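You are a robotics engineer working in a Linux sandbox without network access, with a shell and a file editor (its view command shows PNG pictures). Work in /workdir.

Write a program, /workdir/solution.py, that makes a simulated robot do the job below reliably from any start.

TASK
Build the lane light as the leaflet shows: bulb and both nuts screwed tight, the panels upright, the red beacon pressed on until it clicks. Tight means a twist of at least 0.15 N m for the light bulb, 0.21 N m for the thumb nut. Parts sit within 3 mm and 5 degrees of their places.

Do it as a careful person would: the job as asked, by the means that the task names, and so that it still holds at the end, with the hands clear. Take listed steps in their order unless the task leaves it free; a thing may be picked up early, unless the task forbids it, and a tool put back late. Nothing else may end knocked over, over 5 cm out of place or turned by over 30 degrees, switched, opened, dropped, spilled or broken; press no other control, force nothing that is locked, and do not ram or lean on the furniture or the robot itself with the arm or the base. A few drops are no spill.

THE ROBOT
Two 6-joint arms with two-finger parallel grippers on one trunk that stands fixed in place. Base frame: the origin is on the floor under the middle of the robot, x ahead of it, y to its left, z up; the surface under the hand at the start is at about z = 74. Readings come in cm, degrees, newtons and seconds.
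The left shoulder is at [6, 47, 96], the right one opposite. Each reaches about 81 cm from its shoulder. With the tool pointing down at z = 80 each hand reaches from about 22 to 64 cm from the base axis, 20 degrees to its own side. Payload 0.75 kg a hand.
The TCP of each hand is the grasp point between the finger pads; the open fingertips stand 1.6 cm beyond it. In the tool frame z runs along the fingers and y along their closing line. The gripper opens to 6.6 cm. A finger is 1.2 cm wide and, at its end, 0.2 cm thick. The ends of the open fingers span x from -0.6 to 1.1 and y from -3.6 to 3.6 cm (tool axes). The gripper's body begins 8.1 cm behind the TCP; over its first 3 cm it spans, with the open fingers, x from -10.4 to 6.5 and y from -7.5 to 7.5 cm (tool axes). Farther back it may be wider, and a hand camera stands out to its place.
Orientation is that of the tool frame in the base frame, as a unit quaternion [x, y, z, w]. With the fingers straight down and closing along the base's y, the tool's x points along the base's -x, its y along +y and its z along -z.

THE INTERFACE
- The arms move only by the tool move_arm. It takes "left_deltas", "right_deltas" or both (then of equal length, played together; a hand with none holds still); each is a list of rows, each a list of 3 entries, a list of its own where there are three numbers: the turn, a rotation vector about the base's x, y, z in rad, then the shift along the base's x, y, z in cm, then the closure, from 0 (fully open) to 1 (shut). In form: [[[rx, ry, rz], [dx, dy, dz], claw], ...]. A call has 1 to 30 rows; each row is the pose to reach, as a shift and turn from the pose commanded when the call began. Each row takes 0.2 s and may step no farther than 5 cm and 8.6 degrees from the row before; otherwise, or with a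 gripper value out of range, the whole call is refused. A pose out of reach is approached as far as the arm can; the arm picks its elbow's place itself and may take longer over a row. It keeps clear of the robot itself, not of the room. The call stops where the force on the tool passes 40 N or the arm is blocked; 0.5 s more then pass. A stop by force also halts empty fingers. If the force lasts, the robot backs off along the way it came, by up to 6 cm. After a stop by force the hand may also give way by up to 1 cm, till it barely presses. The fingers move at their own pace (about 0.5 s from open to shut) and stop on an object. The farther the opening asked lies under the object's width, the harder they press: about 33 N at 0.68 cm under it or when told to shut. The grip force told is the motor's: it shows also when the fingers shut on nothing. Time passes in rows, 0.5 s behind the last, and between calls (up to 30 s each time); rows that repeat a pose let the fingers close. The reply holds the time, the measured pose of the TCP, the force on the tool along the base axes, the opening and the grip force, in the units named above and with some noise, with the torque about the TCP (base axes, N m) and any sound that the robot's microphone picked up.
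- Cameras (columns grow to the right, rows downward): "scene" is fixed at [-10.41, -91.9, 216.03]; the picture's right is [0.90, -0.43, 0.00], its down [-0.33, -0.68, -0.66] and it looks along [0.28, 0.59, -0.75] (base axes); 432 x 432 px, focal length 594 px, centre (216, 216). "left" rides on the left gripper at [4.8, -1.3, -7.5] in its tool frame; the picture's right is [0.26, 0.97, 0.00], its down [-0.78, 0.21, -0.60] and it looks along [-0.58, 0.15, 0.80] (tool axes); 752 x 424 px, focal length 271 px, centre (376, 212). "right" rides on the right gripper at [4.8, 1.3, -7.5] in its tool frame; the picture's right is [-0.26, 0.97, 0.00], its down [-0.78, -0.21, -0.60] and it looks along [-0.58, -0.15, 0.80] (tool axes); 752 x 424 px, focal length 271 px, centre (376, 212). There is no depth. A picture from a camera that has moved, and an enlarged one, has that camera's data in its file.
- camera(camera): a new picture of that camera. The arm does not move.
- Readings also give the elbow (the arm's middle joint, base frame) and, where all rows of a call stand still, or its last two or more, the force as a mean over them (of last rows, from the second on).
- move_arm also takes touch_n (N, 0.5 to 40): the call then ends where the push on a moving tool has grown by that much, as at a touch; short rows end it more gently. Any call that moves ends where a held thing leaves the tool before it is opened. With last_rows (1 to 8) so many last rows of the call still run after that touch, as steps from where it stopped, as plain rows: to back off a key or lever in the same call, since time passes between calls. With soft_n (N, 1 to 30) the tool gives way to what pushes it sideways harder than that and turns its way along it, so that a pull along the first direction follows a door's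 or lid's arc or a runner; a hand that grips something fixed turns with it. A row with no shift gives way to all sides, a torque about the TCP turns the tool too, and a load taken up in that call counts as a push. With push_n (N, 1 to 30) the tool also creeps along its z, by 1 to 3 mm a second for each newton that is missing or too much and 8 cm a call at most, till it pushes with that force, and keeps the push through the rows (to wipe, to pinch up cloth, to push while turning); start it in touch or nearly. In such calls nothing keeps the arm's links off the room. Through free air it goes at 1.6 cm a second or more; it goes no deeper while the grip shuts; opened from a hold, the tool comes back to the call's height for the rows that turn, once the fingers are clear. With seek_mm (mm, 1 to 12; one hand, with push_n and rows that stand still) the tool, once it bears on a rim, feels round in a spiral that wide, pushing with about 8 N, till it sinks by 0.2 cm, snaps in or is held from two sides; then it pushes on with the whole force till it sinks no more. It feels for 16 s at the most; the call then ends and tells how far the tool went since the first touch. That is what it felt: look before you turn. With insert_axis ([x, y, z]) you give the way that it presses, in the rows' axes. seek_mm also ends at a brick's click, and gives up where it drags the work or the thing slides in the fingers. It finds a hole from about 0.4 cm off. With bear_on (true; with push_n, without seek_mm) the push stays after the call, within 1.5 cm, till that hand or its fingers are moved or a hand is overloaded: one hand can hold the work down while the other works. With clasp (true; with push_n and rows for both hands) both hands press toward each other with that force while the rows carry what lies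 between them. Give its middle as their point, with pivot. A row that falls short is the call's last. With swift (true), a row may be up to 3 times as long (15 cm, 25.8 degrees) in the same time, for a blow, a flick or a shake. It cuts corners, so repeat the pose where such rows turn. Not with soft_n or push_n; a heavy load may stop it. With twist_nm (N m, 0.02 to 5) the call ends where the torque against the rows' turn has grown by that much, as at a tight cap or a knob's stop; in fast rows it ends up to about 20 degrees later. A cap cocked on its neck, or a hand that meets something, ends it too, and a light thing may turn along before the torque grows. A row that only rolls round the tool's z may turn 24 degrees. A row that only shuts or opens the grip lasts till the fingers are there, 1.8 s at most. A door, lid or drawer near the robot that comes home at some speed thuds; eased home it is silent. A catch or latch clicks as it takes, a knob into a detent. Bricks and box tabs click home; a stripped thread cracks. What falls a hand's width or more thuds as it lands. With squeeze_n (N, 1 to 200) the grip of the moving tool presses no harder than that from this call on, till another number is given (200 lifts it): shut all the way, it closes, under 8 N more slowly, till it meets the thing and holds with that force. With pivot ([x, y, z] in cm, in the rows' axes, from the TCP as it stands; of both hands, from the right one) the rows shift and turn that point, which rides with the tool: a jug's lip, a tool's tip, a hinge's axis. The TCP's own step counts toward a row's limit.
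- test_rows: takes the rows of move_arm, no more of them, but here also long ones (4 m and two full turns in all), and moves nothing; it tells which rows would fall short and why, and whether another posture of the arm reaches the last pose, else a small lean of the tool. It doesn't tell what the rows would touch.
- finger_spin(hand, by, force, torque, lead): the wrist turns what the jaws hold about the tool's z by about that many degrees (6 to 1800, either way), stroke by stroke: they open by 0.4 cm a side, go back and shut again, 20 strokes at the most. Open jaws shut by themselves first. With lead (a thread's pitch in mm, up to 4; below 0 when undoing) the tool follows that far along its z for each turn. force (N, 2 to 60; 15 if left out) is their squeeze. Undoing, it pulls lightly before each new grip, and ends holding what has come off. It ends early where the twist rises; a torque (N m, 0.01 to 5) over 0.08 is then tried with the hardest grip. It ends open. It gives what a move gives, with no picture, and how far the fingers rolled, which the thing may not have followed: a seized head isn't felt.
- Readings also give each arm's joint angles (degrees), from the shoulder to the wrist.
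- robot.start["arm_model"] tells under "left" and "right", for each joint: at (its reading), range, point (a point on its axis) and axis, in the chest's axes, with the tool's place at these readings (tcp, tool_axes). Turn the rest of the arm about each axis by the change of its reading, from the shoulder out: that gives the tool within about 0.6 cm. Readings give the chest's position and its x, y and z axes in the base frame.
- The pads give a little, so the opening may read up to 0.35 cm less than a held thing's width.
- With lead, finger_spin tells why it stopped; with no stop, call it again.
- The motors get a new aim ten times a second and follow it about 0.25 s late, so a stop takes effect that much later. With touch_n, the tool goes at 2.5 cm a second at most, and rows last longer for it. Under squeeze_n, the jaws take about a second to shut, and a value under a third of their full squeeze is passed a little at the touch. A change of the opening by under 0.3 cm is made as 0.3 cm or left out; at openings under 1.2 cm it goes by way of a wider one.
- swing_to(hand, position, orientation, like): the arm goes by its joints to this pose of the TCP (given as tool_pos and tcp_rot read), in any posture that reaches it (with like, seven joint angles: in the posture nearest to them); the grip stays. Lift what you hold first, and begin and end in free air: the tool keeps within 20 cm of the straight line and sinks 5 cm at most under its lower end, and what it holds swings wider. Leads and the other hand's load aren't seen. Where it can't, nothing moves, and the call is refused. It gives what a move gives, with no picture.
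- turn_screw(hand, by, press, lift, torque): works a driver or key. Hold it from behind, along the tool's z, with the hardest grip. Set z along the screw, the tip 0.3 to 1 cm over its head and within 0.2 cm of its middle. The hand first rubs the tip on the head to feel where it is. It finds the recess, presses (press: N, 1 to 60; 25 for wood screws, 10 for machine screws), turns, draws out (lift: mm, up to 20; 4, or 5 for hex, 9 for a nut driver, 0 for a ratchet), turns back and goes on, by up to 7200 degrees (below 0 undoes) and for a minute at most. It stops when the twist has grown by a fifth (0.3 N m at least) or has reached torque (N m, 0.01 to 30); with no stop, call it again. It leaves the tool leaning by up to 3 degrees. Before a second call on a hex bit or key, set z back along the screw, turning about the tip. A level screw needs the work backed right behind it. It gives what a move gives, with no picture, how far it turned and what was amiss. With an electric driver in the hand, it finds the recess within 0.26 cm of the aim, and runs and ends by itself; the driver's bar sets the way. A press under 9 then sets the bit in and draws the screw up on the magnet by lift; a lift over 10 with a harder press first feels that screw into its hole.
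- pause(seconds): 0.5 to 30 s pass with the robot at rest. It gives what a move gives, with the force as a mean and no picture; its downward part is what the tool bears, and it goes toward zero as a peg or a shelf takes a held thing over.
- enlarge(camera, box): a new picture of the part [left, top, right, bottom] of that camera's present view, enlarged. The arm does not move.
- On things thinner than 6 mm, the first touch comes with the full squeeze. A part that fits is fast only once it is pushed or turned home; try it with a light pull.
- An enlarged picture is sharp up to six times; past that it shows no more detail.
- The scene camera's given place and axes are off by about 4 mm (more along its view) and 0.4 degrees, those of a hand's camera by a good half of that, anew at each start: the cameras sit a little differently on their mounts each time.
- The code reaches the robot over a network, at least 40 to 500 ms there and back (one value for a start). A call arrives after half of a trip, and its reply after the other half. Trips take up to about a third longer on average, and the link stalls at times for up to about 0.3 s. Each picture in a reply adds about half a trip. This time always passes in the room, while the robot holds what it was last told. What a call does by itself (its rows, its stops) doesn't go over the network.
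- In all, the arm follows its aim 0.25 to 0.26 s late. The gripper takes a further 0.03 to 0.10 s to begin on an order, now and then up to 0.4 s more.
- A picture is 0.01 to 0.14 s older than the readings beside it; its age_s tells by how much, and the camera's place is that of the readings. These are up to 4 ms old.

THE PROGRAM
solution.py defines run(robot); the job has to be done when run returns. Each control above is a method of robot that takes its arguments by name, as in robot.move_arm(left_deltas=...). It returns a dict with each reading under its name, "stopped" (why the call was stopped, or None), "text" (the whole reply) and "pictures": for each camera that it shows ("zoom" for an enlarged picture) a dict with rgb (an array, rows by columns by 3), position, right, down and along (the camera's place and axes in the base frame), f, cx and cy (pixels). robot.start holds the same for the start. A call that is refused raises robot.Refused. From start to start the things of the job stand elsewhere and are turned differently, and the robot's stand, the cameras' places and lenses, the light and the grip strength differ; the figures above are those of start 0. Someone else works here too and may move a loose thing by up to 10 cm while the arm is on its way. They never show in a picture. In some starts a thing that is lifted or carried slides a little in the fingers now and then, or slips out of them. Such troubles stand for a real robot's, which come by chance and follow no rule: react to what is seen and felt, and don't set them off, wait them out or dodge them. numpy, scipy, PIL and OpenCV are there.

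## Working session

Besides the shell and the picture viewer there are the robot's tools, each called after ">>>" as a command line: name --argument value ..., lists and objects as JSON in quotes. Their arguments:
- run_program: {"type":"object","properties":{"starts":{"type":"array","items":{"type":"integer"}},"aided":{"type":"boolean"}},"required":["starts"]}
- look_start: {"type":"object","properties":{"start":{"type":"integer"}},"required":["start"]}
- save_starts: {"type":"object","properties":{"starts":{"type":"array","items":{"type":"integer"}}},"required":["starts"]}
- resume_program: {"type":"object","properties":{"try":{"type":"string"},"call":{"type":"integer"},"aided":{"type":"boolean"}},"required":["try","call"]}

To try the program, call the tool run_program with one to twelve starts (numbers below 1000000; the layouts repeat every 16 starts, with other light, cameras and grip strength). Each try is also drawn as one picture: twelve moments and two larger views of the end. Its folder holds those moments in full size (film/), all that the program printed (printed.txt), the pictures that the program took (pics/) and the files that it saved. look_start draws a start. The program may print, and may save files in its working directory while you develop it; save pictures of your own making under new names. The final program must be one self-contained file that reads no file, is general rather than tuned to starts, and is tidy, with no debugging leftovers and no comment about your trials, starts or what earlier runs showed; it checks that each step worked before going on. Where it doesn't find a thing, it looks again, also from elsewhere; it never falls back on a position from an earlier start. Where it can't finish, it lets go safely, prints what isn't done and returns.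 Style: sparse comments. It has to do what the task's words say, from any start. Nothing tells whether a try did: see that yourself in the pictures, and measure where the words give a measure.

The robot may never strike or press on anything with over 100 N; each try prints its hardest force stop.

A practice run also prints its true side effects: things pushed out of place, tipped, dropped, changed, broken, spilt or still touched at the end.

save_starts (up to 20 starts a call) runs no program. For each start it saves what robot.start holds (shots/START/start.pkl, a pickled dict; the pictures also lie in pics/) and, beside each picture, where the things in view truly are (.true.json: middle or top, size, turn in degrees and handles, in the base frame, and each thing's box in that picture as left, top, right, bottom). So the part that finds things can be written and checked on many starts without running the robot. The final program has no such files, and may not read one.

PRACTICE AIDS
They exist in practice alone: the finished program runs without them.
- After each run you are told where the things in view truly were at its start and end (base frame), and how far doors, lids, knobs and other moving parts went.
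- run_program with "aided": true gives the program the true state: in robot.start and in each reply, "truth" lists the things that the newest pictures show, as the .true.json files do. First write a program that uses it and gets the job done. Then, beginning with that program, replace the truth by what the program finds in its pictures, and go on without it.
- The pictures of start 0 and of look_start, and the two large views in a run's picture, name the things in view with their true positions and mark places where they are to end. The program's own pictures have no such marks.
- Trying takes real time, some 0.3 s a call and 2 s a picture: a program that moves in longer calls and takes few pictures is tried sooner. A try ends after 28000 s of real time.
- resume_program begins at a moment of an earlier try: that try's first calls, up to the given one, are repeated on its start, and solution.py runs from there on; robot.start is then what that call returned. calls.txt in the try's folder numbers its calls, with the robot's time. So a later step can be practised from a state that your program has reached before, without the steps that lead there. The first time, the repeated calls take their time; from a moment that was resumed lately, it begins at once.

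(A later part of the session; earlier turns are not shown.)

```bash
cd /workdir; cat src/i_plan.py src/j_scout.py
```

```text
from h_sight import *


# ---------------------------------------------------------------- planning

ROOM = Shape([slab(70, 150, 0, TABLE, NOTHING, x=84), slab(18, 70, 0, 83, NOTHING)] +
             [slab(90, 20, 0, 200, NOTHING, x=50, y=y) for y in (-86, 86)])


@functools.lru_cache(None)
def grasps(kind):
    """Tool poses in the part's frame, and what each costs."""
    offsets = np.array([0, -0.3, 0.3, -0.65, 0.65]) * kind.shape.halves[0, 0] if kind in PANELS else [0.0]
    turns = range(0, 180, 15) if kind is ROOF else [0]
    tilts, skews = (range(-126, 127, 9), (0, -20, 20, -40, 40)) if kind is BULB else (range(-66, 67, 6), [0])
    options = list(itertools.product(tilts, turns, offsets, skews))
    return (np.array([grasp(kind, *option) for option in options]),
            np.array([0.15 * abs(offset) + 0.05 * abs(skew) for _, _, offset, skew in options]))


def grasp(kind, tilt, turn=0, offset=0, skew=0):
    pad = [TIP[0] * min(1, 0.3 + abs(tilt) / 15), 0, TIP[2] - kind.depth]
    return pose((offset, 0, kind.grip), rot_z(turn) @ rot_y(-tilt) @ DOWN @ rot_z(skew)) @ inv(pose(pad))


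def opening(kind):
    return min(JAWS, kind.width + 2.2)


def eased(arm, tool):
    """The tool pose, leant just so far that the arm reaches it."""
    axis = unit(np.cross(arm.chain.shoulder - tool[:3, 3], tool[:3, 2]))
    leant = (turned(tool, rad(angle) * axis, tool[:3, 3]) for angle in range(0, 30, 2))
    return next((T for T in leant if arm.chain.solve(T)[1] > 0), tool)


def backed(arm, tool, height):
    """The tool pose raised, and drawn back along the fingers."""
    return eased(arm, raised(shifted(tool, -height * tool[:3, 2]), height * (1 + tool[2, 2])))


def facing(arm, place, point, pitch):
    """The tool pose that puts the hand's camera at a place, seeing a point `pitch` degrees off the fingers' line."""
    d = np.array(point) - place
    R = rot_z(deg(np.arctan2(d[1], d[0]))) @ rot_y(pitch - deg(np.arctan2(norm(d[:2]), -d[2]))) @ DOWN
    return pose(place - R @ arm.eye.mount[:3, 3], R)


def crowding(arm, tool, gap, obstacles, margin=0.6):
    """A cost that grows as the arm comes near things."""
    *links, fingers = arm.bodies(arm.chain.solve(tool)[0], gap)
    body = clearance(solids(links), obstacles)
    if body < margin:
        return np.inf
    tips = clearance(solids([fingers]), obstacles, 1.0)
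    return np.inf if tips < margin - 0.58 else 1.5 / (body + 0.1) + 0.3 / (max(tips, 0) + 0.2)


class Site:
    """A seat at which one arm is to take or leave a part, with the grasps that it can use there."""

    def __init__(self, planner, arm, thing, seat, ignore=(), holds=None, rolls=(0,)):
        kind = thing.kind
        self.arm, self.kind, self.seat, self.T = arm, kind, seat, seat.at(seat.rest)
        self.grasps, self.prices = grasps(kind) if holds is None else (np.array(holds), np.zeros(len(holds)))
        self.margin = 0.6 if holds is None else 0.1
        turns = list(itertools.product(range(0, 360, kind.period or 15), rolls))
        self.turns = np.array([turned(pose(R=rot_z(a)), [rad(roll), 0, 0], UP * kind.grip) for a, roll in turns])
        self.obstacles = planner.obstacles(arm, (thing, *ignore), False)
        tools, self.checked = self.T @ self.turns @ self.grasps[:, None], {}
        self.costs = 0.5 * (deg(np.arccos(np.clip(-tools[..., 2, 2], -1, 1))) / 30) ** 2 + 0.8 * np.abs(turns)[:, 1]
        for height in (0, max(seat.mouth - seat.rest + 1.5, 3.5)):
            q, room = arm.chain.solve(tools + pose(UP * height) - pose())
            strain = 4 / np.maximum(room, 1) + 0.2 * (q[..., [3, 5]] ** 2).sum(-1) / 1e4
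            self.costs += np.where(room > 10 * self.margin - 2, strain, np.inf)
        for tool in arm.failures if holds is None else ():
            self.costs += 3 * (norm((tools - tool)[..., :3, :] * [1, 1, 1, 0.15], axis=(2, 3)) < 0.45)
        self.bounds = self.costs.min(1)

    def best(self, g):
        """Cost and symmetric turn of the best way to use grasp g."""
        if g not in self.checked:
            best = np.inf, None
            for s in np.argsort(self.costs[g]):
                if self.costs[g, s] < best[0]:
                    tool = self.T @ self.turns[s] @ self.grasps[g]
                    cost = self.costs[g, s] + crowding(self.arm, tool, opening(self.kind), self.obstacles, self.margin)
                    best = (cost, self.turns[s]) if cost < best[0] else best
            self.checked[g] = best
        return self.checked[g]

    def usable(self):
        options = [(self.best(g)[0] + self.prices[g], g) for g in np.nonzero(np.isfinite(self.bounds))[0]]
        return [(cost, self.best(g)[1] @ self.grasps[g]) for cost, g in sorted(options) if np.isfinite(cost)]


class Carry:
    """One arm taking a part with a grasp to a seat, or, without one, to where the other hand takes it over."""

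    def __init__(self, arm, cost=np.inf, grasp=None, seat=None, meeting=None):
        self.arm, self.cost, self.grasp, self.seat, self.meeting = arm, cost, grasp, seat, meeting


def cheapest(starts, ends):
    best = Carry(None)
    for a, b in zip(starts, ends):
        bounds = a.prices + a.bounds + b.bounds
        for g in np.argsort(bounds):
            if bounds[g] + 1.2 >= best.cost:
                break
            if np.isfinite(b.best(g)[0]) and a.prices[g] + a.best(g)[0] + b.best(g)[0] < best.cost:
                best = Carry(a.arm, a.prices[g] + a.best(g)[0] + b.best(g)[0], a.best(g)[1] @ a.grasps[g], b.seat)
    return best


def price(chain):
    return sum(carry.cost + 1.5 for carry in chain)


class Planner(Sight):
    def other(self, arm):
        return self.arms[arm is self.arms[0]]

    def obstacles(self, arm, ignore=(), with_arm=True):
        bodies = [(ROOM, pose()), *self.furniture] + [(t.kind.shape, t.pose) for t in self.things if t.known and t not in ignore]
        return solids(bodies + (self.other(arm).bodies() if with_arm else []))

    def route(self, arm, goal):
        """Joint readings on a free way to the goal."""
        obstacles, start = self.obstacles(arm, [arm.held]), arm.q
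        bend = arm.bend((start + goal) / 2)

        def room(q):
            bodies = arm.bodies(q + bend)
            if arm.held:
                bodies.append((arm.held.kind.shape, bodies[0][1] @ arm.held.T))
            return clearance(solids(bodies), obstacles), bodies[0][1][:3, 3]

        def free(path, wanted, slope):
            for a, b in zip(path, path[1:]):
                n = int((np.abs(b - a) * [1, 1, 1, 0.4, 0.4, 0.3]).max() / 2) + 2
                for share in np.random.default_rng(0).permutation(np.linspace(0, 1, n)):
                    gap, place = room(a + (b - a) * share)
                    if gap < min(wanted, *(g - 0.3 + slope * norm(place - p) for g, p in ends)) or place[0] < 14:
                        return False
            return True

        def away(q, height, drawn=0):
            T = arm.chain.forward(q)
            lifted, spare = arm.chain.solve(shifted(T, height * (UP - drawn * (UP + T[:3, 2]))))
            return lifted if spare > 0 else q + height * np.array([0, -1, 0, 0, 0.5, 0])

        ends, rng = [room(start), room(goal)], np.random.default_rng(1)
        exits = [(0, 0), *itertools.product((5, 10, 16, 24), (0, 1))]
        for margins in (3.0, 0.15), (1.8, 0.06), (1.0, 0.0):
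            for a, b in sorted(itertools.product(exits, repeat=2), key=np.sum):
                path = [start, away(start, *a), away(goal, *b), goal]
                if free(path, *margins):
                    return path[1:]
            for _ in range(150):
                a, b = (away(q, rng.uniform(0, 20), rng.uniform(0, 1.5)) for q in (start, goal))
                via = away((start + goal) / 2, 15) + rng.normal(0, [15, 12, 15, 15, 15, 15])
                if arm.chain.solve(arm.chain.forward(via))[1] > 0 and free([start, a, via, b, goal], *margins):
                    return [a, via, b, goal]
        raise Trouble("no free way for the arm")

    def lookout(self, arm, point, places, pitch):
        """Of these camera places, the reachable one at which the arm hides least from the scene camera."""
        camera, obstacles, options = self.scene.pose, self.obstacles(arm, [arm.held], False), []
        table = np.array([(x, y, TABLE + 3) for x in range(25, 70, 4) for y in range(-42, 50, 4)], float)
        weights = 1 + 8 * (norm(table - point, axis=1) < 16)
        for place in places:
            tool = facing(arm, np.array(place, float), point, pitch)
            q, room = arm.chain.solve(tool)
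            if room > 8 and clearance(solids(arm.bodies(q, JAWS)), obstacles) > 3.5:
                hidden = cast([(s, inv(camera) @ T) for s, T in arm.bodies(q)], unit(apply(inv(camera), table)))[2] >= 0
                options.append((weights @ hidden + 0.5 * abs(norm(place - np.array(point)) - 45), tool))
        return min(options, key=lambda option: option[0])[1] if options else None

    def post(self, arm, points, busy, liked):
        """A tool pose from which this hand's camera sees the points diagonally, clear of the busy bodies."""
        middle, options = points.mean(0), []
        obstacles = [np.vstack(pair) for pair in zip(self.obstacles(arm, (), False), solids(busy))]
        for bearing, far, rise in itertools.product(range(75, 170, 10), (26, 32, 40, 50), (22, 32, 45)):
            place = middle + rot_z(arm.side * bearing) @ rot_y(-rise) @ [far, 0, 0]
            tool = facing(arm, place, middle, 26)
            q, room = arm.chain.solve(tool)
            if room > 8 and tool[0, 3] > 16 and clearance(solids(arm.bodies(q, JAWS)), obstacles, 5) > 4.5:
                depth = cast([(shape, shifted(T, -place)) for shape, T in busy], unit(points - place))[0]
                hidden = (depth < norm(points - place, axis=1) - 1).mean()
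                options.append((6 * hidden + (bearing - liked) ** 2 / 600 + far / 12 + rise / 30, tool))
        return min(options, key=lambda option: option[0])[1] if options else None

    def free_spots(self, thing, towards, reserved=(), movable=()):
        """Empty seats on the known part of the table, nearest first to some points, each with the movable things in its way."""
        kind, (lo, hi), spots = thing.kind, self.bench, []
        fixed = [(t.kind.shape, t.pose) for t in self.things if t.known and t is not thing and t not in movable]
        fixed, step = solids([*fixed, *reserved, *self.furniture]), 3.0 if kind is BULB else 2.0
        for x, y in itertools.product(np.arange(lo[0], hi[0], step), np.arange(lo[1], hi[1], step)):
            far = sum(max(norm([x, y] - p[:2]), 45) ** 4 for p in towards) ** 0.25
            spots += [(far, x, y, yaw) for yaw in range(0, 360 if kind is BULB else kind.period or 1, 30)]
        for _, x, y, yaw in sorted(spots):
            T = kind.resting(x, y, yaw)
            body, edge = solids([(kind.shape, T)]), apply(T, kind.shape.corners)[:, 0].min()
            if edge > lo[0] - (3 if kind is ROOF else 1) and clearance(body, fixed) > (1.2 if kind is ROOF else 2.5):
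                yield Seat(None, T), [t for t in movable if clearance(body, solids([(t.kind.shape, t.pose)])) < 1.2]

    def sites(self, thing, seat, ignore=(), rolls=(0,)):
        return [Site(self, arm, thing, seat, ignore, None, rolls) for arm in self.arms]

    def handover(self, thing, starts, ends):
        """Two carries that pass a panel from hand to hand."""
        gap, half_turn = opening(thing.kind), pose(R=rot_z(180))
        hand = lambda g: solids([(HAND, g), (finger_boxes(gap), g)])
        pairs = [(c1 + c2, a.arm, g1, turn @ g2) for a, b in zip(starts, ends[::-1])
                 for (c1, g1), (c2, g2) in itertools.product(a.usable(), b.usable()) for turn in (pose(), half_turn)]
        for cost, giver, g1, g2 in sorted(pairs, key=lambda pair: pair[0]):
            if g1[:3, 2] @ g2[:3, 2] < 0.6 and clearance(hand(g1), hand(g2), 1.5) > 1.2:
                taker, options = self.other(giver), []
                roll = deg(np.arctan2(-g1[0, 2] - g2[0, 2], -g1[2, 2] - g2[2, 2]))
                for x, y, yaw in itertools.product((30, 36), (-6, 0, 6), (70, 90, 110, 250, 270, 290)):
                    T = pose((x, y, 104), rot_z(yaw) @ rot_y(-roll)) @ pose(-UP * thing.kind.grip)
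                    (q1, room1), (q2, room2) = giver.chain.solve(T @ g1), taker.chain.solve(T @ g2)
                    if min(room1, room2) > 10 and clearance(solids(giver.bodies(q1, gap)[1:4]), solids(taker.bodies(q2, gap))) > 3:
                        options.append((np.abs(np.r_[q1[[3, 5]], q2[[3, 5]]]).sum() - min(room1, room2, 40), T))
                if options:
                    meeting = min(options, key=lambda option: option[0])[1]
                    return [Carry(giver, cost + 6, g1, meeting=meeting), Carry(taker, 0, g2, ends[0].seat)]
        return [Carry(None)]

    def plan(self, thing, seat, reserved=None):
        """The cheapest chain of carries to a seat, and the small parts in its way. With reserved space, a relay is forced."""
        first = self.sites(thing, Seat(None, thing.pose), (), range(-9, 10, 3) if thing.kind in PANELS else (0,))
        last = self.sites(thing, seat)
        targets = [(last, [])]
        if thing is self.bulb and self.holder.known and thing.parent is not self.holder:
            stage = self.sites(thing, self.cup)
            targets.append((stage, [cheapest(stage, last)]))
        best = [Carry(None)] if reserved else min(([cheapest(first, target)] + rest for target, rest in targets), key=price)
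        if thing.kind in PANELS:
            return (best if price(best) < 22 else min(best, self.handover(thing, first, last), key=price)), []
        fine, blockers = 9 if len(targets) == 1 else 13, []
        if price(best) > fine:
            shoulders = [min((arm.chain.shoulder for arm in self.arms), key=lambda s: norm(s - T[:3, 3])) for T in (thing.pose, seat.at())]
            movable = [t for t in (*self.nuts, self.beacon) if t.known and not t.parent] if thing is self.roof else []
            score = price(best)
            for tried, (spot, in_way) in enumerate(self.free_spots(thing, shoulders, reserved or (), movable)):
                if tried > (400 if np.isinf(score) else 60):
                    break
                middle = self.sites(thing, spot, in_way)
                onward = min(([cheapest(middle, target)] + rest for target, rest in targets), key=price)
                if price(onward) + 4 + 5 * len(in_way) < score:
                    chain = [cheapest(first, middle)] + onward
                    if price(chain) + 1 + 5 * len(in_way) < score:
                        score, best, blockers = price(chain) + 1 + 5 * len(in_way), chain, in_way
        return best, blockers
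from i_plan import *


# ---------------------------------------------------------------- getting about and finding things

class Scout(Planner):
    def travel(self, arm, tool):
        stopped = arm.follow(self.route(arm, arm.aim(eased(arm, tool))))["stopped"]
        if stopped:
            raise Trouble(f"the {arm.name} arm was stopped: {stopped}")

    def park(self, arm):
        """Takes a hand to its own side, from where its camera watches the lamp."""
        if arm not in self.parked:
            point = raised(self.lamp.pose, 10)[:3, 3] if self.lamp.known else np.array([46.0, 6.0, 80.0])
            places = [(x, arm.side * y, z) for x in (18, 26, 34, 42) for y in (40, 46, 52) for z in (104, 111, 118)]
            arm.claw = arm.claw if arm.held else 0.0
            self.travel(arm, self.lookout(arm, point, places, 26))
            self.parked.add(arm)

    def engage(self, arm):
        self.park(self.other(arm))
        self.parked.discard(arm)

    def attend(self, arm, tools, points, bearing=135):
        """Posts the other hand where it sees the points while this one works at these tool poses."""
        busy = arm.bodies() + [body for tool in tools for body in arm.bodies(arm.aim(tool))]
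        tool = self.post(self.other(arm), points, busy, bearing)
        if tool is not None:
            self.parked.discard(self.other(arm))
            self.travel(self.other(arm), tool)
            self.look(self.other(arm).eye, [self.lamp], self.outline(self.lamp))

    def scan(self, eye, missing, near):
        picture = self.shoot(eye)
        if eye.arm and self.lamp.known:
            self.measure(eye, picture, self.lamp)
        for thing in list(missing):
            if (self.lamp.known or thing is self.lamp) and self.find(eye, picture, thing, near):
                missing.remove(thing)
                for part, slot in zip(self.panels, SLOTS) if thing is self.rack else ():
                    part.put(thing, slot, spread([0.4, 0.08, 0.05], [2.0, 0.3, 0.8]))
                    part.known = True
        return not missing

    def search(self, things, near=None):
        """Finds things on the table: from the scene camera, then with the hands' cameras from place after place."""
        missing = list(things)
        for thing in missing:
            thing.known = False
        if self.scan(self.scene, missing, near):
            return
        points = [(x, y) for y in (-24, 30, 0) for x in (35, 58)]
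        if near is not None:
            points = [near[:2]] + sorted(points, key=lambda p: norm(p - near[:2]))
        for x, y in points:
            arm, point = self.arms[int(y < 0)], np.array([x, y, TABLE])
            places = [(min(x, 50) - back, y + arm.side * out, z) for back in (3, 10) for out in (0, 10, 20) for z in (108, 115)]
            tool = self.lookout(arm, point, places, 14)
            if tool is not None:
                self.engage(arm)
                self.travel(arm, tool)
                if self.scan(arm.eye, missing, near) or self.scan(self.scene, missing, near):
                    return
        raise Trouble("did not find the " + ", ".join(thing.kind.name for thing in missing))

    def chart(self):
        """Notes where the table surely is, and keeps the space behind the lamp for the leaflet."""
        things = [thing for thing in self.things[:8] if thing.known]
        places = np.array([thing.pose[:2, 3] for thing in things])
        self.bench = places.min(0) - 1, places.max(0) + [2, 0]
        foot = np.r_[self.lamp.pose[:2, 3] + (17, 0), TABLE]
        corners = np.vstack([self.outline(thing) for thing in things]) - foot
        beside = corners[corners[:, 0] > 0, 1]
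        left, right = min([32, *beside[beside > 12]]), max([-32, *beside[beside < -12]])
        self.furniture = [(Shape([((0, right + 1, 0), (15, left - 1, 29), NOTHING)]), pose(foot, rot_y(20)))]

    def survey(self):
        for arm in self.arms:
            self.calibrate(arm)
            self.park(arm)
        self.search(self.things[:8])
        self.chart()
        self.parked.clear()
        for arm in self.arms:
            self.park(arm)
            self.look(arm.eye, [self.lamp, self.roof, self.holder])
            self.look(arm.eye, [self.lamp], self.outline(self.lamp))
```

```bash
cd /workdir; cat src/k_hand.py src/l_job.py
```

```text
from j_scout import *


# ---------------------------------------------------------------- taking and leaving parts

class Handler(Scout):
    def confirm(self, arm, thing):
        """Checks with the hand's camera that a thing still is where it was."""
        thing.loosen(thing.give(0.5))
        if not self.look(arm.eye, [thing], self.outline(thing))[0].good:
            thing.known = thing.carried
            raise Trouble(f"the {thing.kind.name} is not where it was")

    def pick(self, thing, carry):
        arm, kind, giver = carry.arm, thing.kind, thing.parent if thing.carried else None
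        goal = lambda height: backed(arm, thing.pose @ carry.grasp, height)
        if not giver:
            self.engage(arm)
        self.parked.discard(arm)
        arm.claw = 1 - opening(kind) / JAWS
        clear = kind.shape.corners[:, 2].max() - kind.grip + kind.depth
        self.travel(arm, goal(clear + 3))
        for height in (clear + 1.0, 0.7):
            self.confirm(arm, thing)
            if height < 1:
                arm.settle(goal(clear + 0.5), TIP, within(0.2, 0.5, 2, 2))
            arm.straight(goal(height))
        self.confirm(arm, thing)
        arm.straight(goal(0.25))
        arm.settle(goal(0), TIP, within(0.12, 0.17, 1.5, 1.5), 6)
        arm.grip(0)
        if not -min(0.45, 0.6 * kind.width) < arm.gap - kind.width < 0.3:
            arm.grip(opening(kind))
            arm.failures.append(goal(0))
            raise Trouble(f"the {kind.name} was not gripped")
        T, lift = inv(arm.pose) @ thing.pose, self.way_out(thing)
        if kind in PANELS:
            T = turned(T, np.cross(T[:3, 1], [0, np.sign(T[1, 1]), 0]), apply(T, UP * kind.grip))
        T[1, 3] = -(T[:3, :3] @ (UP * kind.grip))[1]
        if giver:
            self.let_go(giver)
            giver.straight(shifted(giver.pose, -7 * giver.pose[:3, 2]))
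        thing.put(arm, T, spread(0.03, 0.8))
        arm.held = thing
        thing.loosen(thing.give(1.5))
        if giver:
            self.park(giver)
        else:
            arm.straight(eased(arm, raised(arm.pose, lift)))
        thing.loosen(thing.give(0.5))
        self.look(arm.eye, [thing], self.outline(thing))

    def way_out(self, thing):
        """How far a part has to be lifted to come free."""
        if thing.kind in PANELS and norm((thing.pose - self.lamp.pose)[:2, 3]) < 10:
            return max(self.lamp.pose[2, 3] + STUD_TOP + 1 - thing.pose[2, 3], 1)
        return 3.5

    def let_go(self, arm):
        thing, arm.held = arm.held, None
        arm.relax()
        arm.grip(opening(thing.kind))

    def marks(self, seat):
        """The things that show where a seat is."""
        return [self.lamp, self.roof] if self.roof.fitted else [seat.target]

    def watch(self, arm, seat, slip):
        """Measures the held part and its target, from both hands and the scene camera. Returns the doubt at its tip, in cm."""
        thing, points = arm.held, apply(seat.at(seat.mouth), seat.tip)
        thing.loosen(thing.give(slip))
        self.look(arm.eye, [thing, *self.marks(seat)], np.vstack([self.outline(thing), points]))
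        for eye in (self.other(arm).eye, self.scene):
            self.look(eye, [*self.marks(seat), thing], points, 3.0)
        T, J = relative(seat.target, thing)
        rows = [(lever(T[:3, :3] @ point) @ J)[:2] for point in seat.tip]
        return max(np.trace(row @ self.belief.P @ row.T) for row in rows) ** 0.5

    def approach(self, arm, seat):
        """The tool's pose, as a function of the held part's height over its home; None if the arm can't get there."""
        thing = arm.held
        turn = Site(self, arm, thing, seat, holds=[inv(thing.T)]).best(0)[1]
        return None if turn is None else lambda height: seat.at(height) @ turn @ inv(thing.T)

    def align(self, arm, seat, goal):
        """Brings the held part's tip just over the mouth of its seat."""
        for step in range(6):
            doubt = self.watch(arm, seat, 0.25 if step else 1.0)
            tip = apply(arm.held.T, seat.tip.mean(0) * UP)
            miss = between(arm.pose @ pose(tip), goal(seat.mouth + 0.4) @ pose(tip))
            if np.abs(miss / seat.tolerance).max() < 1 and doubt < 0.2:
                return
            if norm(miss[:3]) > 1.2:
                arm.straight(goal(seat.mouth + 1.0))
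            else:
                arm.settle(goal(seat.mouth + 0.4), tip, 0.8 * seat.tolerance, 6)

    def sink(self, arm, goal, until, stride):
        """Lowers the held part to a height, or till it bears on something. Returns the height that it reached."""
        height, extra = arm.pose[2, 3] - goal(0)[2, 3], 0.0
        while height > until + 0.03 and extra < 0.7:
            arm.straight(goal(max(height - stride, until - 0.2) - extra), step=0.6, touching=True)
            before, height = height, arm.pose[2, 3] - goal(0)[2, 3]
            if before - height < 0.12:
                extra += 0.25 + (arm.force[2] > 7)
        return height

    def insert(self, arm, seat):
        """Lowers the held part into its seat. Where it catches on the rim, jiggles it, then lifts it and tries anew."""
        thing, inside = arm.held, max(seat.mouth - 1.3, seat.rest)
        points, goal = apply(seat.at(seat.mouth), seat.tip), self.approach(arm, seat)
        self.travel(arm, goal(seat.mouth + 3))
        self.look(arm.eye, self.marks(seat))
        for bearing in (135, 135, 110, 160, 135):
            self.attend(arm, [goal(seat.rest)], points, bearing)
            self.align(arm, seat, goal)
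            slack = 0.4 * (seat.mouth - inside)
            height = self.sink(arm, goal, inside, 0.5)
            for strength in (1.0, 1.7):
                if height > inside + slack:
                    arm.shake(strength)
                    height = self.sink(arm, goal, inside, 0.4)
            self.watch(arm, seat, 1.0)
            tips = apply(inv(seat.at()) @ thing.pose, seat.tip)
            if lean_of(thing.pose) < 5 and (tips - seat.tip)[:, 2].max() < inside + slack + 0.1:
                self.sink(arm, goal, seat.rest, 2.0)
                return
            arm.straight(goal(seat.mouth + 1.5))
        raise Trouble(f"the {thing.kind.name} did not go in")

    def leave(self, arm, seat):
        """Opens the fingers and draws back."""
        thing = arm.held
        if seat.target:
            height = np.clip((thing.pose - seat.at())[2, 3], 0, 0 if thing.kind in (*PANELS, BEACON) else seat.rest + 0.1)
            thing.put(seat.target, raised(seat.home, height), spread([0.1, 0.1, 0.25], 1.5))
        else:
            thing.lay(thing.kind.settled(thing.pose), 0.4, 4)
        self.let_go(arm)
        arm.straight(backed(arm, arm.pose, 4))

    def lay_down(self, arm, seat):
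        thing, goal = arm.held, self.approach(arm, seat)
        self.travel(arm, goal(3.5))
        thing.loosen(thing.give(1.0))
        self.look(arm.eye, [thing, self.lamp])
        arm.straight(goal(1.0))
        arm.settle(goal(0.7), TIP, within(0.25, 0.4, 2, 3), 4)
        self.sink(arm, goal, -0.1, 0.5)
        self.leave(arm, seat)
        self.confirm(arm, thing)

    def check(self, arm, thing, seat, rest):
        eyes = arm.eye, self.other(arm).eye, self.scene
        thing.known = any([self.look(eye, [*self.marks(seat), thing], self.outline(thing), 3)[-1].good for eye in eyes])
        if not thing.known or not seat.bears(thing, rest):
            raise Trouble(f"the {thing.kind.name} does not sit right")

    def press(self, arm):
        """Pushes the held part straight down, harder and harder, till it is heard to snap home."""
        start, push = arm.pose, np.zeros(6)
        while "snap" not in arm.heard and push[2] > -6 and arm.force[2] < 34:
            push += np.r_[0.03 * arm.force[:2], -0.3, -0.7 * between(start, arm.pose)[3:]]
            if arm.send([arm.holding(arm.aim(nudged(start, push)))] * 2)["stopped"]:
                break
        arm.follow([arm.q], touching=True)

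    def arc(self, thing, seat):
        """The arm, grasp, first angle and span with which a part in its seat is best turned."""
        best, angles = (-np.inf, None), np.arange(0, -360, -5)
        for tilt, arm in itertools.product(sorted(range(-60, 61, 3), key=abs), self.arms):
            hold, obstacles = grasp(thing.kind, tilt), self.obstacles(arm, [thing], False)
            tools = np.array([seat.at() @ pose(R=rot_z(a)) @ hold for a in angles])
            free = np.minimum(*(arm.chain.solve(tools + pose(UP * h) - pose())[1] for h in (0, seat.rest))) > 3
            merit = lambda span: np.log(np.clip(span, 1, 200)) - abs(tilt) / 40
            if merit(5 * free.sum()) > best[0]:
                free = [ok and np.isfinite(crowding(arm, tool, opening(thing.kind), obstacles, 0.5)) for ok, tool in zip(free, tools)]
                runs = [5 * (free[i:] + free[:i] + [False]).index(False) - 5 for i in range(len(free))]
                span = min(max(runs), 270)
                if span >= 20 and merit(span) > best[0]:
                    best = merit(span), (arm, hold, angles[np.argmax(runs)] - (max(runs) - span) / 2, span)
        if best[1] is None:
            raise Trouble(f"no hand can turn the {thing.kind.name}")
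        return best[1]

    def height(self, arm, thing, seat):
        """Measures how high a part stands over its home."""
        thing.loosen(spread([0.01, 0.01, 0.1], 0.1))
        own = self.look(arm.eye, [*self.marks(seat), thing])[-1]
        other = self.look(self.other(arm).eye, [*self.marks(seat), thing], self.outline(thing), 4)[-1]
        if not own.good and not other.good:
            thing.known = False
            raise Trouble(f"the {thing.kind.name} is not where it was")
        return thing.T[2, 3] - seat.home[2, 3]

    def screw(self, thing, seat, thread):
        """Turns a part down, stroke by stroke, till it is home and a fresh grip cannot turn it either."""
        kind, z = thing.kind, thing.T[2, 3] - seat.home[2, 3]
        arm, hold, first, span = self.arc(thing, seat)
        tool = lambda angle, z: seat.at(z) @ pose(R=rot_z(first - angle)) @ hold
        angle = lambda: (first - yaw_of(inv(seat.at()) @ arm.pose @ inv(hold)) + 40) % 360 - 40

        def stroke(a, b, z, pitch, pace, **options):
            angles = np.linspace(a, b, int(abs(b - a) / pace) + 2)[1:]
            return arm.follow([arm.aim(tool(c, z - pitch * (c - a) / 360)) for c in angles], **options)["stopped"] or ""

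        self.engage(arm)
        arm.claw = 1 - opening(kind) / JAWS
        self.travel(arm, backed(arm, tool(0, z), 3))
        z = self.height(arm, thing, seat)
        arm.straight(tool(0, z))
        total, due, jams, stops = 0, 0, 0, 0
        while stops < 2:
            if total >= due:
                z, due = self.height(arm, thing, seat), total + 200
            if jams > 2 or total * thread.pitch / 360 > 2 * seat.rest:
                raise Trouble(f"the {kind.name} does not go down its thread")
            arm.settle(tool(0, z), TIP, within(0.12, 0.15, 1.5, 4))
            arm.grip(0, thread.squeeze)
            free = 360 * (z - 0.12) / thread.pitch
            end, pace = (min(span, free), 4.8) if free > 110 else (min(span, 110), 3.8)
            stopped = stroke(0, end, z, thread.pitch, pace, touching=True, twist_nm=thread.twist)
            done = angle()
            z -= thread.pitch * done / 360
            if "torque" in stopped and z > 0.6 * seat.rest:
                jams += 1
                stroke(done, -15, z, thread.pitch, 3.8, touching=True)
                done = angle()
            stops = min(stops + 1, 1 + (done < 30)) if "torque" in stopped and z <= 0.6 * seat.rest else 0
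            total, due = total + max(done, 10), 0 if stopped else due
            arm.grip(opening(kind))
            thing.T[2, 3] = seat.home[2, 3] + max(z, 0)
            if stops < 2:
                stroke(done, 0, max(z, 0), 0, 4.8)
        arm.straight(backed(arm, arm.pose, 4))
        self.check(arm, thing, seat, 0.3 * seat.rest)
from k_hand import *


# ---------------------------------------------------------------- the job

class Job(Handler):
    def __init__(self, robot):
        super().__init__(robot)
        lamp, snug = self.lamp, lambda lean, yaw: within(0.08, 0.3, lean, yaw)
        self.seats = {
            BULB: [Seat(lamp, pose(UP * (0.4 + GLOBE)), SOCKET_TOP - 0.4, 0.9, [-UP * GLOBE], within(0.1, 0.3, 1, 9))],
            SIDE: [slot(SIDE, lamp, flat(0, y, 0, 0), POST_TOP) for y in (-8.33, 8.33)],
            NUMBER: [slot(NUMBER, lamp, flat(x, 0, 90, 0), POST_TOP) for x in (5.33, -5.33)],
            ROOF: [Seat(lamp, pose(UP * POST_TOP), STUD_TOP - POST_TOP, 0, [(*xy, 0) for xy in STUDS], snug(0.7, 0.45))],
            NUT: [Seat(lamp, pose((*xy, ROOF_TOP)), STUD_TOP - ROOF_TOP, 0.6, tolerance=snug(1.5, 9)) for xy in STUDS],
            BEACON: [Seat(self.roof, pose(UP * (ROOF_TOP - POST_TOP)), KNOB_TOP - ROOF_TOP, 0.2, tolerance=snug(1.2, 9))]}

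    def berths(self, thing):
        """The free seats in which a part can stand, on the lamp or elsewhere."""
        seats = self.seats.get(thing.kind, []) + [self.cup] * (thing is self.bulb)
        seats += [slot(thing.kind, self.rack, T, 1.5) for T in SLOTS if thing.kind in PANELS]
        alike = self.panels if thing in self.panels else self.nuts
        return [seat for seat in seats if not any(t.known and t is not thing and seat.holds(t) for t in alike)]

    def refresh(self):
        """Finds again the loose things that are no longer seen in their places."""
        picture = self.shoot(self.scene)
        for thing in self.holder, self.roof, self.beacon, *self.nuts:
            if thing.known and not thing.parent:
                last = thing.pose
                if coated(picture, thing.kind, relative(self.scene, thing)[0], self.blockers(self.scene, thing)) < 0.15:
                    if not self.find(self.scene, picture, thing, last[:3, 3]):
                        thing.lay(last)

    def relocate(self, thing):
        """Finds a lost part: in a seat under where it last was, or on the table."""
        last = thing.pose
        for arm in self.arms:
            self.park(arm)
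        for seat in self.berths(thing):
            if norm((seat.at() - last)[:2, 3]) < 3:
                arm = min(self.arms, key=lambda arm: norm(arm.chain.shoulder - last[:3, 3]))
                thing.put(seat.target, raised(seat.home, seat.rest), spread([0.2, 0.2, 0.3 * seat.mouth], 2))
                if sum(self.look(eye, [*self.marks(seat), thing], self.outline(thing), 4)[-1].share > 0.75
                       for eye in (arm.eye, self.other(arm).eye, self.scene)) > 1:
                    thing.known = True
                    return
        self.search([thing], last[:3, 3])

    def deposit(self, arm, seat):
        thing = arm.held
        if not self.approach(arm, seat):
            self.put_aside(arm)
        elif seat.target:
            self.insert(arm, seat)
            self.leave(arm, seat)
            self.check(arm, thing, seat, seat.rest)
        else:
            self.lay_down(arm, seat)

    def put_aside(self, arm):
        """Frees a hand: a panel goes back into the rack, anything else onto the table."""
        thing = arm.held
        if thing.kind in PANELS:
            seats = [seat for seat in self.berths(thing) if seat.target is self.rack]
        else:
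            seats = (seat for seat, _ in self.free_spots(thing, [arm.chain.shoulder, self.lamp.pose[:3, 3]]))
        for seat in seats:
            if self.approach(arm, seat):
                return self.deposit(arm, seat)
        raise Trouble(f"there is no place for the {thing.kind.name}")

    def choose(self, kind):
        """The next part of a kind and its seat: the seat that is hardest to serve, with the part that serves it best."""
        parts = [thing for thing in self.things if thing.kind is kind and not thing.fitted]
        seats = [seat for seat in self.seats[kind] if not any(t.fitted and t.kind is kind and seat.holds(t) for t in self.things)]
        for thing in parts:
            if not thing.known:
                self.relocate(thing)
            for seat in seats:
                if seat.holds(thing) or thing.carried and self.approach(thing.parent, seat):
                    return thing, seat
            if thing.carried:
                self.put_aside(thing.parent)
        self.refresh()
        if kind in PANELS:
            seats = [min((seat, seat.early(2.5)), key=lambda s: price(self.plan(parts[0], s)[0]) + 2 * s.rest) for seat in seats]
        if len(parts) == 1:
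            return parts[0], seats[0]
        prices = np.array([[price(self.plan(thing, seat)[0]) for seat in seats] for thing in parts])
        order = min(([0, 1], [1, 0]), key=lambda order: np.minimum(prices[order, [0, 1]], 99).sum())
        hardest = np.nan_to_num(prices[order, [0, 1]], posinf=0).argmax()
        return parts[order[hardest]], seats[hardest]

    def fetch(self, thing, seat):
        """Passes a part on, over the table or from hand to hand, till a hand holds it that can fit it. Returns that arm."""
        for _ in range(6):
            if thing.carried and self.approach(thing.parent, seat):
                return thing.parent
            if thing.carried:
                self.put_aside(thing.parent)
            part, (chain, blockers) = thing, self.plan(thing, seat)
            if blockers:
                part, reserved = blockers[0], [(thing.kind.shape, chain[0].seat.at())]
                chain = min((self.plan(part, s, reserved)[0] for s in self.seats[part.kind]), key=price)
            if np.isinf(price(chain)):
                raise Trouble(f"no hand can take the {part.kind.name} to its place")
            carry = chain[0]
            self.pick(part, carry)
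            if carry.meeting is not None:
                self.travel(carry.arm, carry.meeting @ carry.grasp)
                self.pick(part, chain[1])
            elif carry.seat is not seat:
                self.deposit(carry.arm, carry.seat)
        raise Trouble(f"the {thing.kind.name} did not get to its place")

    def fit_next(self, kind, thread):
        thing, seat = self.choose(kind)
        rest = seat.rest if thread else 0
        if kind is BEACON or not seat.bears(thing, rest):
            arm = self.fetch(thing, seat)
            arm.heard = ""
            self.insert(arm, seat)
            if kind is BEACON:
                self.press(arm)
            self.leave(arm, seat)
            self.check(arm, thing, seat, rest)
            if kind is BEACON and "snap" not in arm.heard:
                raise Trouble("the beacon did not click")
        if thread:
            self.screw(thing, seat, thread)
        thing.put(seat.target, seat.home, spread([0.08, 0.08, 0.02], [0.1, 0.1, 0.4]))
        thing.fitted = True

    def recover(self):
        """Takes the working hands up and clear."""
        for arm in self.arms:
            if arm not in self.parked and arm.pose[2, 3] < TABLE + 30:
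                if arm.claw == 1 and not arm.held:
                    arm.grip(min(JAWS, arm.gap + 2))
                arm.straight(eased(arm, raised(arm.pose, self.way_out(arm.held))) if arm.held else backed(arm, arm.pose, 5))

    def persist(self, tries, action, *arguments):
        """Whether an action worked in so many tries."""
        for attempt in range(tries):
            try:
                if attempt:
                    self.recover()
                action(*arguments)
                return True
            except (Trouble, self.robot.Refused) as trouble:
                print("setback:", trouble)
        return False

    def finish(self):
        self.recover()
        for arm in self.arms:
            if arm.held:
                self.put_aside(arm)
        for arm in self.arms:
            self.park(arm)

    def build(self):
        """Works through the leaflet. Returns the names of the parts that are not fitted."""
        bulb, nut = Thread(0.36, 18, 0.3), Thread(0.1, 200, 0.3)
        steps = [(BULB, bulb), *((kind, None) for kind in (*PANELS, ROOF)), (NUT, nut), (NUT, nut), (BEACON, None)]
        if self.persist(3, self.survey):
            while steps and self.persist(7, self.fit_next, *steps[0]):
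                steps.pop(0)
        self.persist(3, self.finish)
        return [kind.name for kind, _ in steps]


def run(robot):
    missing = Job(robot).build()
    print("Not done: " + ", ".join(missing) if missing else "The lane light is built.")
```

```bash
cd /workdir; cat tools/lg.sh tools/v.py tools/rp.py tools/dev.py tools/mk.sh; ls runs | tail -15; ls runs/026_start2 | head; tools/lg.sh 026 2 140 156 "zzzz" | cut -c1-260
```

```text
#!/bin/bash
# lg.sh run start from to [grep -v pattern]
awk -v a=$3 -v b=$4 '{n=substr($1,2,length($1)-2)+0; if(n>=a && n<=b) print}' /workdir/runs/$1_start$2/log.txt | grep -v -E "${5:-zzzz}" | sed -E 's/ +/ /g; s/\[ /[/g; s/ [0-9.]+s$//' | cut -c1-${C:-170}
#!/usr/bin/env python3
# usage: v.py run n a-b nr ... (overlay if present, else raw picture); env S=scale
import sys;sys.path.insert(0,'/workdir/tools')
from rp import *
R=Run(sys.argv[1]);d=R.d;ims=[];ns=[]
for a in sys.argv[2:]:
    if '-' in a: x,y=map(int,a.split('-'));ns+=[str(i) for i in range(x,y+1)]
    else: ns.append(a)
for n in ns:
    raw=n.endswith('r');n=int(n.rstrip('r'))
    if n not in R.files: continue
    f=([] if raw else glob.glob(f'{d}/v{n:04d}_*.jpg')) or [R.files[n]]
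    im=cv2.imread(f[0]);cv2.putText(im,f"{n} {R.calls[n][2]['camera']}",(4,18),0,.7,(255,0,255),2);ims.append(im)
W=int(os.environ.get('W',1940));sc=float(os.environ.get('S',1));rows=[[]]
for im in ims:
    im=cv2.resize(im,None,fx=sc,fy=sc,interpolation=cv2.INTER_AREA if sc<1 else cv2.INTER_CUBIC)
    if sum(i.shape[1] for i in rows[-1])+im.shape[1]>W: rows.append([])
    rows[-1].append(im)
h=max(i.shape[0] for r in rows for i in r);M=np.zeros((h*len(rows),max(sum(i.shape[1] for i in r) for r in rows),3),np.uint8)
for k,r in enumerate(rows):
    x=0
    for i in r: M[k*h:k*h+i.shape[0],x:x+i.shape[1]]=i;x+=i.shape[1]
cv2.imwrite('/tmp/m.png',M)
import sys,pickle,json,glob,os,time
sys.path.insert(0,'/workdir/src')
exec('from '+sorted(os.path.basename(f)[:-3] for f in glob.glob('/workdir/src/?_*.py'))[-1]+' import *')
np.set_printoptions(precision=2,suppress=True,linewidth=200)
def six(d): return np.r_[d[:3], deg(d[3:])]
def sheet(ims,cols,name='/tmp/m.png',sc=1):
    h=max(i.shape[0] for i in ims);w=max(i.shape[1] for i in ims)
    M=np.zeros((h*((len(ims)+cols-1)//cols),w*cols,3),np.uint8)
    for n,i in enumerate(ims): M[n//cols*h:n//cols*h+i.shape[0],n%cols*w:n%cols*w+i.shape[1]]=i
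    if sc!=1: M=cv2.resize(M,None,fx=sc,fy=sc,interpolation=cv2.INTER_AREA)
    cv2.imwrite(name,M[...,::-1])
def overlay(pic, shape, T, others=(), im=None):
    if im is None: im = np.clip(pic.rgb * 1.25, 0, 255).astype(np.uint8).copy()
    e = Edges(pic, shape, T, others)
    if len(e.points) > 3:
        e.search(T, 3); r, w, _ = e.misfit(T, 1)
        for uv, a, b in zip(e.uv, r, w):
            cv2.circle(im, tuple(((uv - .5) * 16).astype(int).tolist()), 16, (0, 255, 0) if abs(a) < 1.3 and b > .02 else (255, 0, 0), -1, cv2.LINE_AA, 4)
    return im
def wire(pic,bodies,im,col=(255,255,0)):
    for shape,T in bodies:
        for m,h in zip(shape.middles,shape.halves):
            C=np.array(list(itertools.product((-1,1),repeat=3)));P=apply(T,m+h*C)
            if P[:,2].min()<2: continue
            uv=pic.pixel(P)
            for i in range(8):
                for k in range(i):
                    if (C[i]!=C[k]).sum()==1: cv2.line(im,tuple(uv[i].astype(int).tolist()),tuple(uv[k].astype(int).tolist()),col,1,cv2.LINE_AA)
    return im
class Run:
    def __init__(s,name):
        s.d=glob.glob('/workdir/runs/'+name.replace('/','*_start'))[-1]
        s.log,s.states,s.start=pickle.load(open(s.d+'/log.pkl','rb'))
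        fs=sorted((f for f in glob.glob(s.d+'/pics/*.png') if not os.path.basename(f).startswith('000_')),key=lambda f:int(os.path.basename(f).split('_')[0]))
        ns=[l[0] for l in s.log if l[1] in('camera','enlarge')]
        assert len(fs)>=len(ns),(len(fs),len(ns))
        s.files=dict(zip(ns,fs[len(fs)-len(ns):]));s.calls={l[0]:l for l in s.log}
    def origin(s):
        class F: start=s.start if 'arm_model' in s.start and len(s.start.get('pictures',()))==3 else pickle.load(open(glob.glob(s.d+'/ck_*.pkl')[0],'rb'))['start']
        return F
    def data(s,n):
        f=s.files[n];p={k:np.array(v) for k,v in json.load(open(f[:-3]+'json')).items()};p['rgb']=cv2.imread(f)[...,::-1].copy();return p
    def at(s,n):
        j=Job(s.origin());st=s.states[max(k for k in s.states if k<=n)]
        N=len(st['P']);j.belief.P=st['P'].astype(float)
        for a,(q,e,gap,T,g) in zip(j.arms,st['arms']): a.q,a.errors,a.gap,a.eye.T,a.eye.gains=q,e,gap,T,g;a.absorb(0)
        j.scene.T,j.scene.gains=st['scene']
        for t,(k,f,p,T) in zip(j.things,st['things']): t.known,t.fitted,t.parent,t.T=k,f,None if p is None else j.belief.members[p],T
        eye={'scene':j.scene,'left':j.arms[0].eye,'right':j.arms[1].eye}[s.calls[n][2]['camera']]
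        return j,eye,Picture(s.data(n),eye.gains)
# ---- development only: tracing, overlays, checkpoints
import pickle, time, os, sys
np.set_printoptions(precision=2, suppress=True, linewidth=200)
class Tap:
    def __init__(s, robot):
        s._r = robot; s.start = robot.start; s.Refused = robot.Refused; s.n = 0; s.log = []; s.time = 0; s.truth = {}
    def __getattr__(s, name):
        if name.startswith('_'): raise AttributeError(name)
        def call(**k):
            r = getattr(s._r, name)(**k); s.n += 1; s.time = r.get('time', s.time)
            s.log.append((s.n, name, k, {a: b for a, b in r.items() if a != 'pictures'}))
            t = r.get('text', '')
            extra = [l for l in t.split('\n') if l and not l.startswith(('left', 'right', 'time', 'chest', 'stop'))]
            if name not in ('camera', 'enlarge') and (r.get('stopped') or extra): LOG('   !!', (r.get('stopped') or '').split(';')[0].replace('stopped in ',''), extra)
            return r
        return call
TAP = None; LINES = []
def LOG(*a):
    LINES.append(f'[{TAP.n if TAP else 0}] ' + ' '.join(f'{x:.2f}' if isinstance(x, float) else str(x) for x in a))
def SAY(*a):
    LOG(*a); print(LINES[-1])
def six(d): return np.r_[d[:3], deg(d[3:])]
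def overlay(pic, shape, T, others, im=None):
    if im is None: im = np.clip(pic.rgb * 1.25, 0, 255).astype(np.uint8).copy()
    e = Edges(pic, shape, T, others)
    if len(e.points) > 3:
        e.search(T, 3); r, w, _ = e.misfit(T, 1)
        for uv, a, b in zip(e.uv, r, w):
            cv2.circle(im, tuple(((uv - .5) * 16).astype(int).tolist()), 16, (0, 255, 0) if abs(a) < 1.3 and b > .02 else (255, 0, 0), -1, cv2.LINE_AA, 4)
    return im
_shoot, _match, _measure, _find = Sight.shoot, Sight.match, Sight.measure, Sight.find
def shoot(self, eye, *a, **k):
    p = _shoot(self, eye, *a, **k)
    if p is not None: p.n = TAP.n; p.im = None; p.name = eye.name
    return p
def state(self):
    return dict(P=self.belief.P.astype(np.float32), arms=[(a.q, a.errors, a.gap, a.eye.T, a.eye.gains) for a in self.arms], scene=(self.scene.T, self.scene.gains),
                things=[(t.known, t.fitted, None if t.parent is None else self.belief.members.index(t.parent), t.T) for t in self.things])
STATES = {}
def measure(self, eye, picture, thing):
    if picture is None: return _measure(self, eye, picture, thing)
    STATES.setdefault(picture.n, state(self))
    before = relative(eye, thing)[0]; t = time.process_time()
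    f = _measure(self, eye, picture, thing)
    LOG('    see', eye.name, thing.kind.name, 'ok' if f.good else 'NO', f'{f.count}/{f.shown}', six(twice(eye.pose[:3, :3]) @ between(before, f.T)), f'{time.process_time() - t:.1f}s')
    picture.im = overlay(picture, thing.kind.shape, f.T, self.blockers(eye, thing), picture.im)
    cv2.imwrite(f'v{picture.n:04d}_{eye.name}.jpg', picture.im[..., ::-1], [1, 85])
    return f
def find(self, eye, picture, thing, *a, **k):
    STATES.setdefault(picture.n, state(self)); t = time.process_time(); n = TAP.n
    ok = _find(self, eye, picture, thing, *a, **k)
    LOG('  find', eye.name, thing.kind.name, ok, f'{TAP.n - n} pics {time.process_time() - t:.1f}s', thing.pose[:3, 3] if ok else '', yaw_of(thing.pose) if ok else '')
    return ok
Sight.shoot, Sight.measure, Sight.find = shoot, measure, find
def CHECK(j, name, **extra):
    st = state(j); st['P'] = j.belief.P
    st['more'] = [(a.command, a.claw, a.eye.mount, None if a.held is None else j.things.index(a.held), a in j.parked) for a in j.arms]
    st['bench'] = j.bench; st['extra'] = extra
    st['attrs'] = {k: v for k, v in vars(j).items() if k.startswith('m_')}
    start = {k: v for k, v in TAP.start.items() if k != 'pictures'}
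    start['pictures'] = TAP.start['pictures']; st['start'] = start; st['n'] = TAP.n
    pickle.dump(st, open(f'ck_{name}.pkl', 'wb')); SAY('CHECK', name, f't={TAP.time:.0f}')
def RESUME(robot, path):
    st = pickle.load(open('/workdir/runs/' + path, 'rb')); now = robot.start
    robot.start = st['start']; robot.n = st['n']; j = Job(robot); j.belief.P = st['P']; j.bench = st['bench']
    for a, (q, e, gap, T, g), (sl, cl, rd, held, parked) in zip(j.arms, st['arms'], st['more']):
        a.q, a.errors, a.gap, a.eye.T, a.eye.gains, a.command, a.claw, a.eye.mount = q, e, gap, T, g, sl, cl, rd; a.absorb(0)
        if np.abs(sl - q).max() > 9: a.command = a.holding(q) + sl
        a.held = None if held is None else j.things[held]
        if parked: j.parked.add(a)
    j.scene.T, j.scene.gains = st['scene']
    for t, (k, f, p, T) in zip(j.things, st['things']): t.known, t.fitted, t.parent, t.T = k, f, None if p is None else j.belief.members[p], T
    vars(j).update(st['attrs'])
    return j, st['extra']
_straight, _settle, _grip, _send = Arm.straight, Arm.settle, Arm.grip, Arm.send
def straight(self, goal, *a, **k):
    r = _straight(self, goal, *a, **k); LOG('  straight', self.name, six(between(goal, self.pose)), 'F', self.force); return r
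def settle(self, goal, point, *a, **k):
    n = TAP.n; e = lambda: six(between(goal @ pose(point), self.pose @ pose(point))); b = e()
    r = _settle(self, goal, point, *a, **k); LOG('  settle', self.name, r, TAP.n - n, b, '->', e()); return r
def grip(self, *a, **k):
    r = _grip(self, *a, **k); LOG('  grip', self.name, a, 'gap', self.gap, r[self.name + '_grip_force']); return r
Arm.straight, Arm.settle, Arm.grip = straight, settle, grip
def SHOT(j, eye, points=None, pad=2.):
    return j.shoot(eye, points, pad)
def SHOW(c): return ' + '.join('NONE' if k.arm is None else f"{k.arm.name[0]}{deg(np.arccos(-k.grasp[2,2])):.0f}({k.cost:.1f})"+(f">{k.seat.at()[:2,3].round()}" if k is not c[-1] and k.seat else '') for k in c)
def WRAP(cls,name,show=lambda s,a,r:r):
    f=getattr(cls,name)
    def g(self,*a,**k):
        r=f(self,*a,**k);LOG(' ',name,show(self,a,r));return r
    setattr(cls,name,g)
WRAP(Handler,'watch',lambda s,a,r:f'{r:.2f} {six(between(a[1].at(),a[0].held.pose))[:3]} lean {deg(a[0].held.pose[:2,2])}')
WRAP(Handler,'sink',lambda s,a,r:f'to {a[2]:.2f} got {r:.2f} F {a[0].force}')
WRAP(Handler,'pick',lambda s,a,r:f'{a[0].kind.name} in hand {six(between(inv(a[1].grasp),a[0].T))}')
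WRAP(Scout,'travel',lambda s,a,r:f'{a[0].name} {a[0].pose[:3,3]} miss {six(between(a[1],a[0].pose))}')
WRAP(Arm,'shake',lambda s,a,r:a)
WRAP(Handler,'height',lambda s,a,r:f'{r:.2f} {REL(s,a[1])}')
WRAP(Planner,'plan',lambda s,a,r:f'{a[0].kind.name} {a[1].at()[:2,3]} rest {a[1].rest} {SHOW(r[0])} {len(r[1])}')
WRAP(Handler,'arc',lambda s,a,r:f'{r[0].name} tilt {lean_of(r[1]@pose(R=DOWN)):.0f} {r[2:]}')
WRAP(Handler,'check',lambda s,a,r:f'{a[1].kind.name} {REL(s,a[1],a[2].target)}')
def send(self,commands,**k):
    r=_send(self,commands,**k)
    if 'twist_nm' in k or len(commands)==2 and self.held: LOG('   send',self.name,len(commands),'F',self.force,'T',self.torque,'gap',self.gap,self.pose[:3,3],deg(self.pose[:2,2]))
    return r
Arm.send=send
_print=print
def print(*a):
    if not str(a[0]).startswith('['): LOG('PRINT',*a);a=(f'[{TAP.n}]',)+tuple(str(x)[:110] for x in a)
    _print(*a)
_fit_next=Job.fit_next
def fit_next(self,kind,thread):
    LOG('STEP',kind.name,f't={TAP.time:.0f}')
    try: _fit_next(self,kind,thread)
    finally: open('log.txt', 'w').write('\n'.join(LINES) + '\n')
Job.fit_next=fit_next
def traced(body):
    def run(robot):
        global TAP
        TAP = Tap(robot); t = time.time()
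        try: body(TAP)
        except Exception:
            import traceback; SAY(traceback.format_exc()[-900:])
        finally:
            LOG('end: sim', TAP.time, 'real', time.time() - t, 'cpu', time.process_time())
            open('log.txt', 'w').write('\n'.join(LINES) + '\n')
            pickle.dump((TAP.log, STATES, {k: v for k, v in robot.start.items()}), open('log.pkl', 'wb'))
    return run
def REL(j,t,target=None):
    T=inv((target or j.lamp).pose)@t.pose
    return np.r_[T[:3,3],deg(T[:2,2])]
def TXT(r): return [l for l in r["text"].split("\n") if l and not l.startswith(("left","right","time","chest","stopped"))]
#!/bin/bash
cd /workdir; python3 tools/build.py src/[a-z]_*.py tools/dev.py $1 && python3 -m py_compile solution.py
024_start3
024_start8
025_start8
026_start10
026_start11
026_start12
026_start13
026_start2
026_start3
026_start4
026_start5
026_start6
026_start7
026_start8
026_start9
calls.txt
film
film.png
log.pkl
log.txt
pics
printed.txt
solution.py
v0023_left.jpg
v0024_left.jpg
[141] travel left [53.1 37.23 90.78] miss [0.15 0.05 0.68 0.54 0.7 0.02]
[142] see left side panel ok 98/99 [0.01 -0.06 0.12 -0.12 0.01 -0.17]
[143] straight left [0.04 -0.14 0.18 0.02 0.02 -0.18] F [-0.3 0.1 1.9]
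[144] see left side panel ok 91/100 [-0.12 0.07 -0.01 -0.13 -0.2 -0.18]
[145] settle left True 1 [-0.01 -0.01 0.7 0.16 0.21 -0. ] -> [0.08 -0.08 -0.05 -0.02 0.23 -0.05]
[146] straight left [-0.11 0.03 -0. -0.35 -0.08 -0.31] F [-3.6 0.5 1.5]
[147] see left side panel ok 85/102 [-0.07 0.05 0.01 -0.09 0.02 0.14]
[148] straight left [-0.05 0.04 0.07 -0.01 0.07 0.26] F [-3.7 0.6 0.9]
[149] settle left True 1 [-0.14 0.16 0.32 -0.01 0.07 0.26] -> [-0.01 0.05 -0.06 0.07 0.27 0.28]
[150] grip left (0,) gap 0.31 22.70
[151] straight left [0.13 -0. -0.12 0.08 -0.22 0.06] F [0.5 0.1 -3.3]
[152] see left side panel ok 52/59 [-0.01 -0.03 0.01 -0.16 -0.06 0.17]
[152] pick side panel in hand [-0.04 -0.02 -0.04 -0.07 -0.35 -0.17]
[153] !! row 5 (left hand): the held thing left the tool []
[153] PRINT setback: the side panel slipped out of the fingers
[154] grip left (2.0,) gap 1.99 0.00
[155] straight left [0.33 -0.03 1.17 -0.28 -1.09 -0.05] F [1.1 -0.4 -2.7]
[155] STEP side panel t=355
[156] travel left [31.7 44.77 102.55] miss [0.21 -0.28 0.45 -0.04 -0.84 0.28]
```

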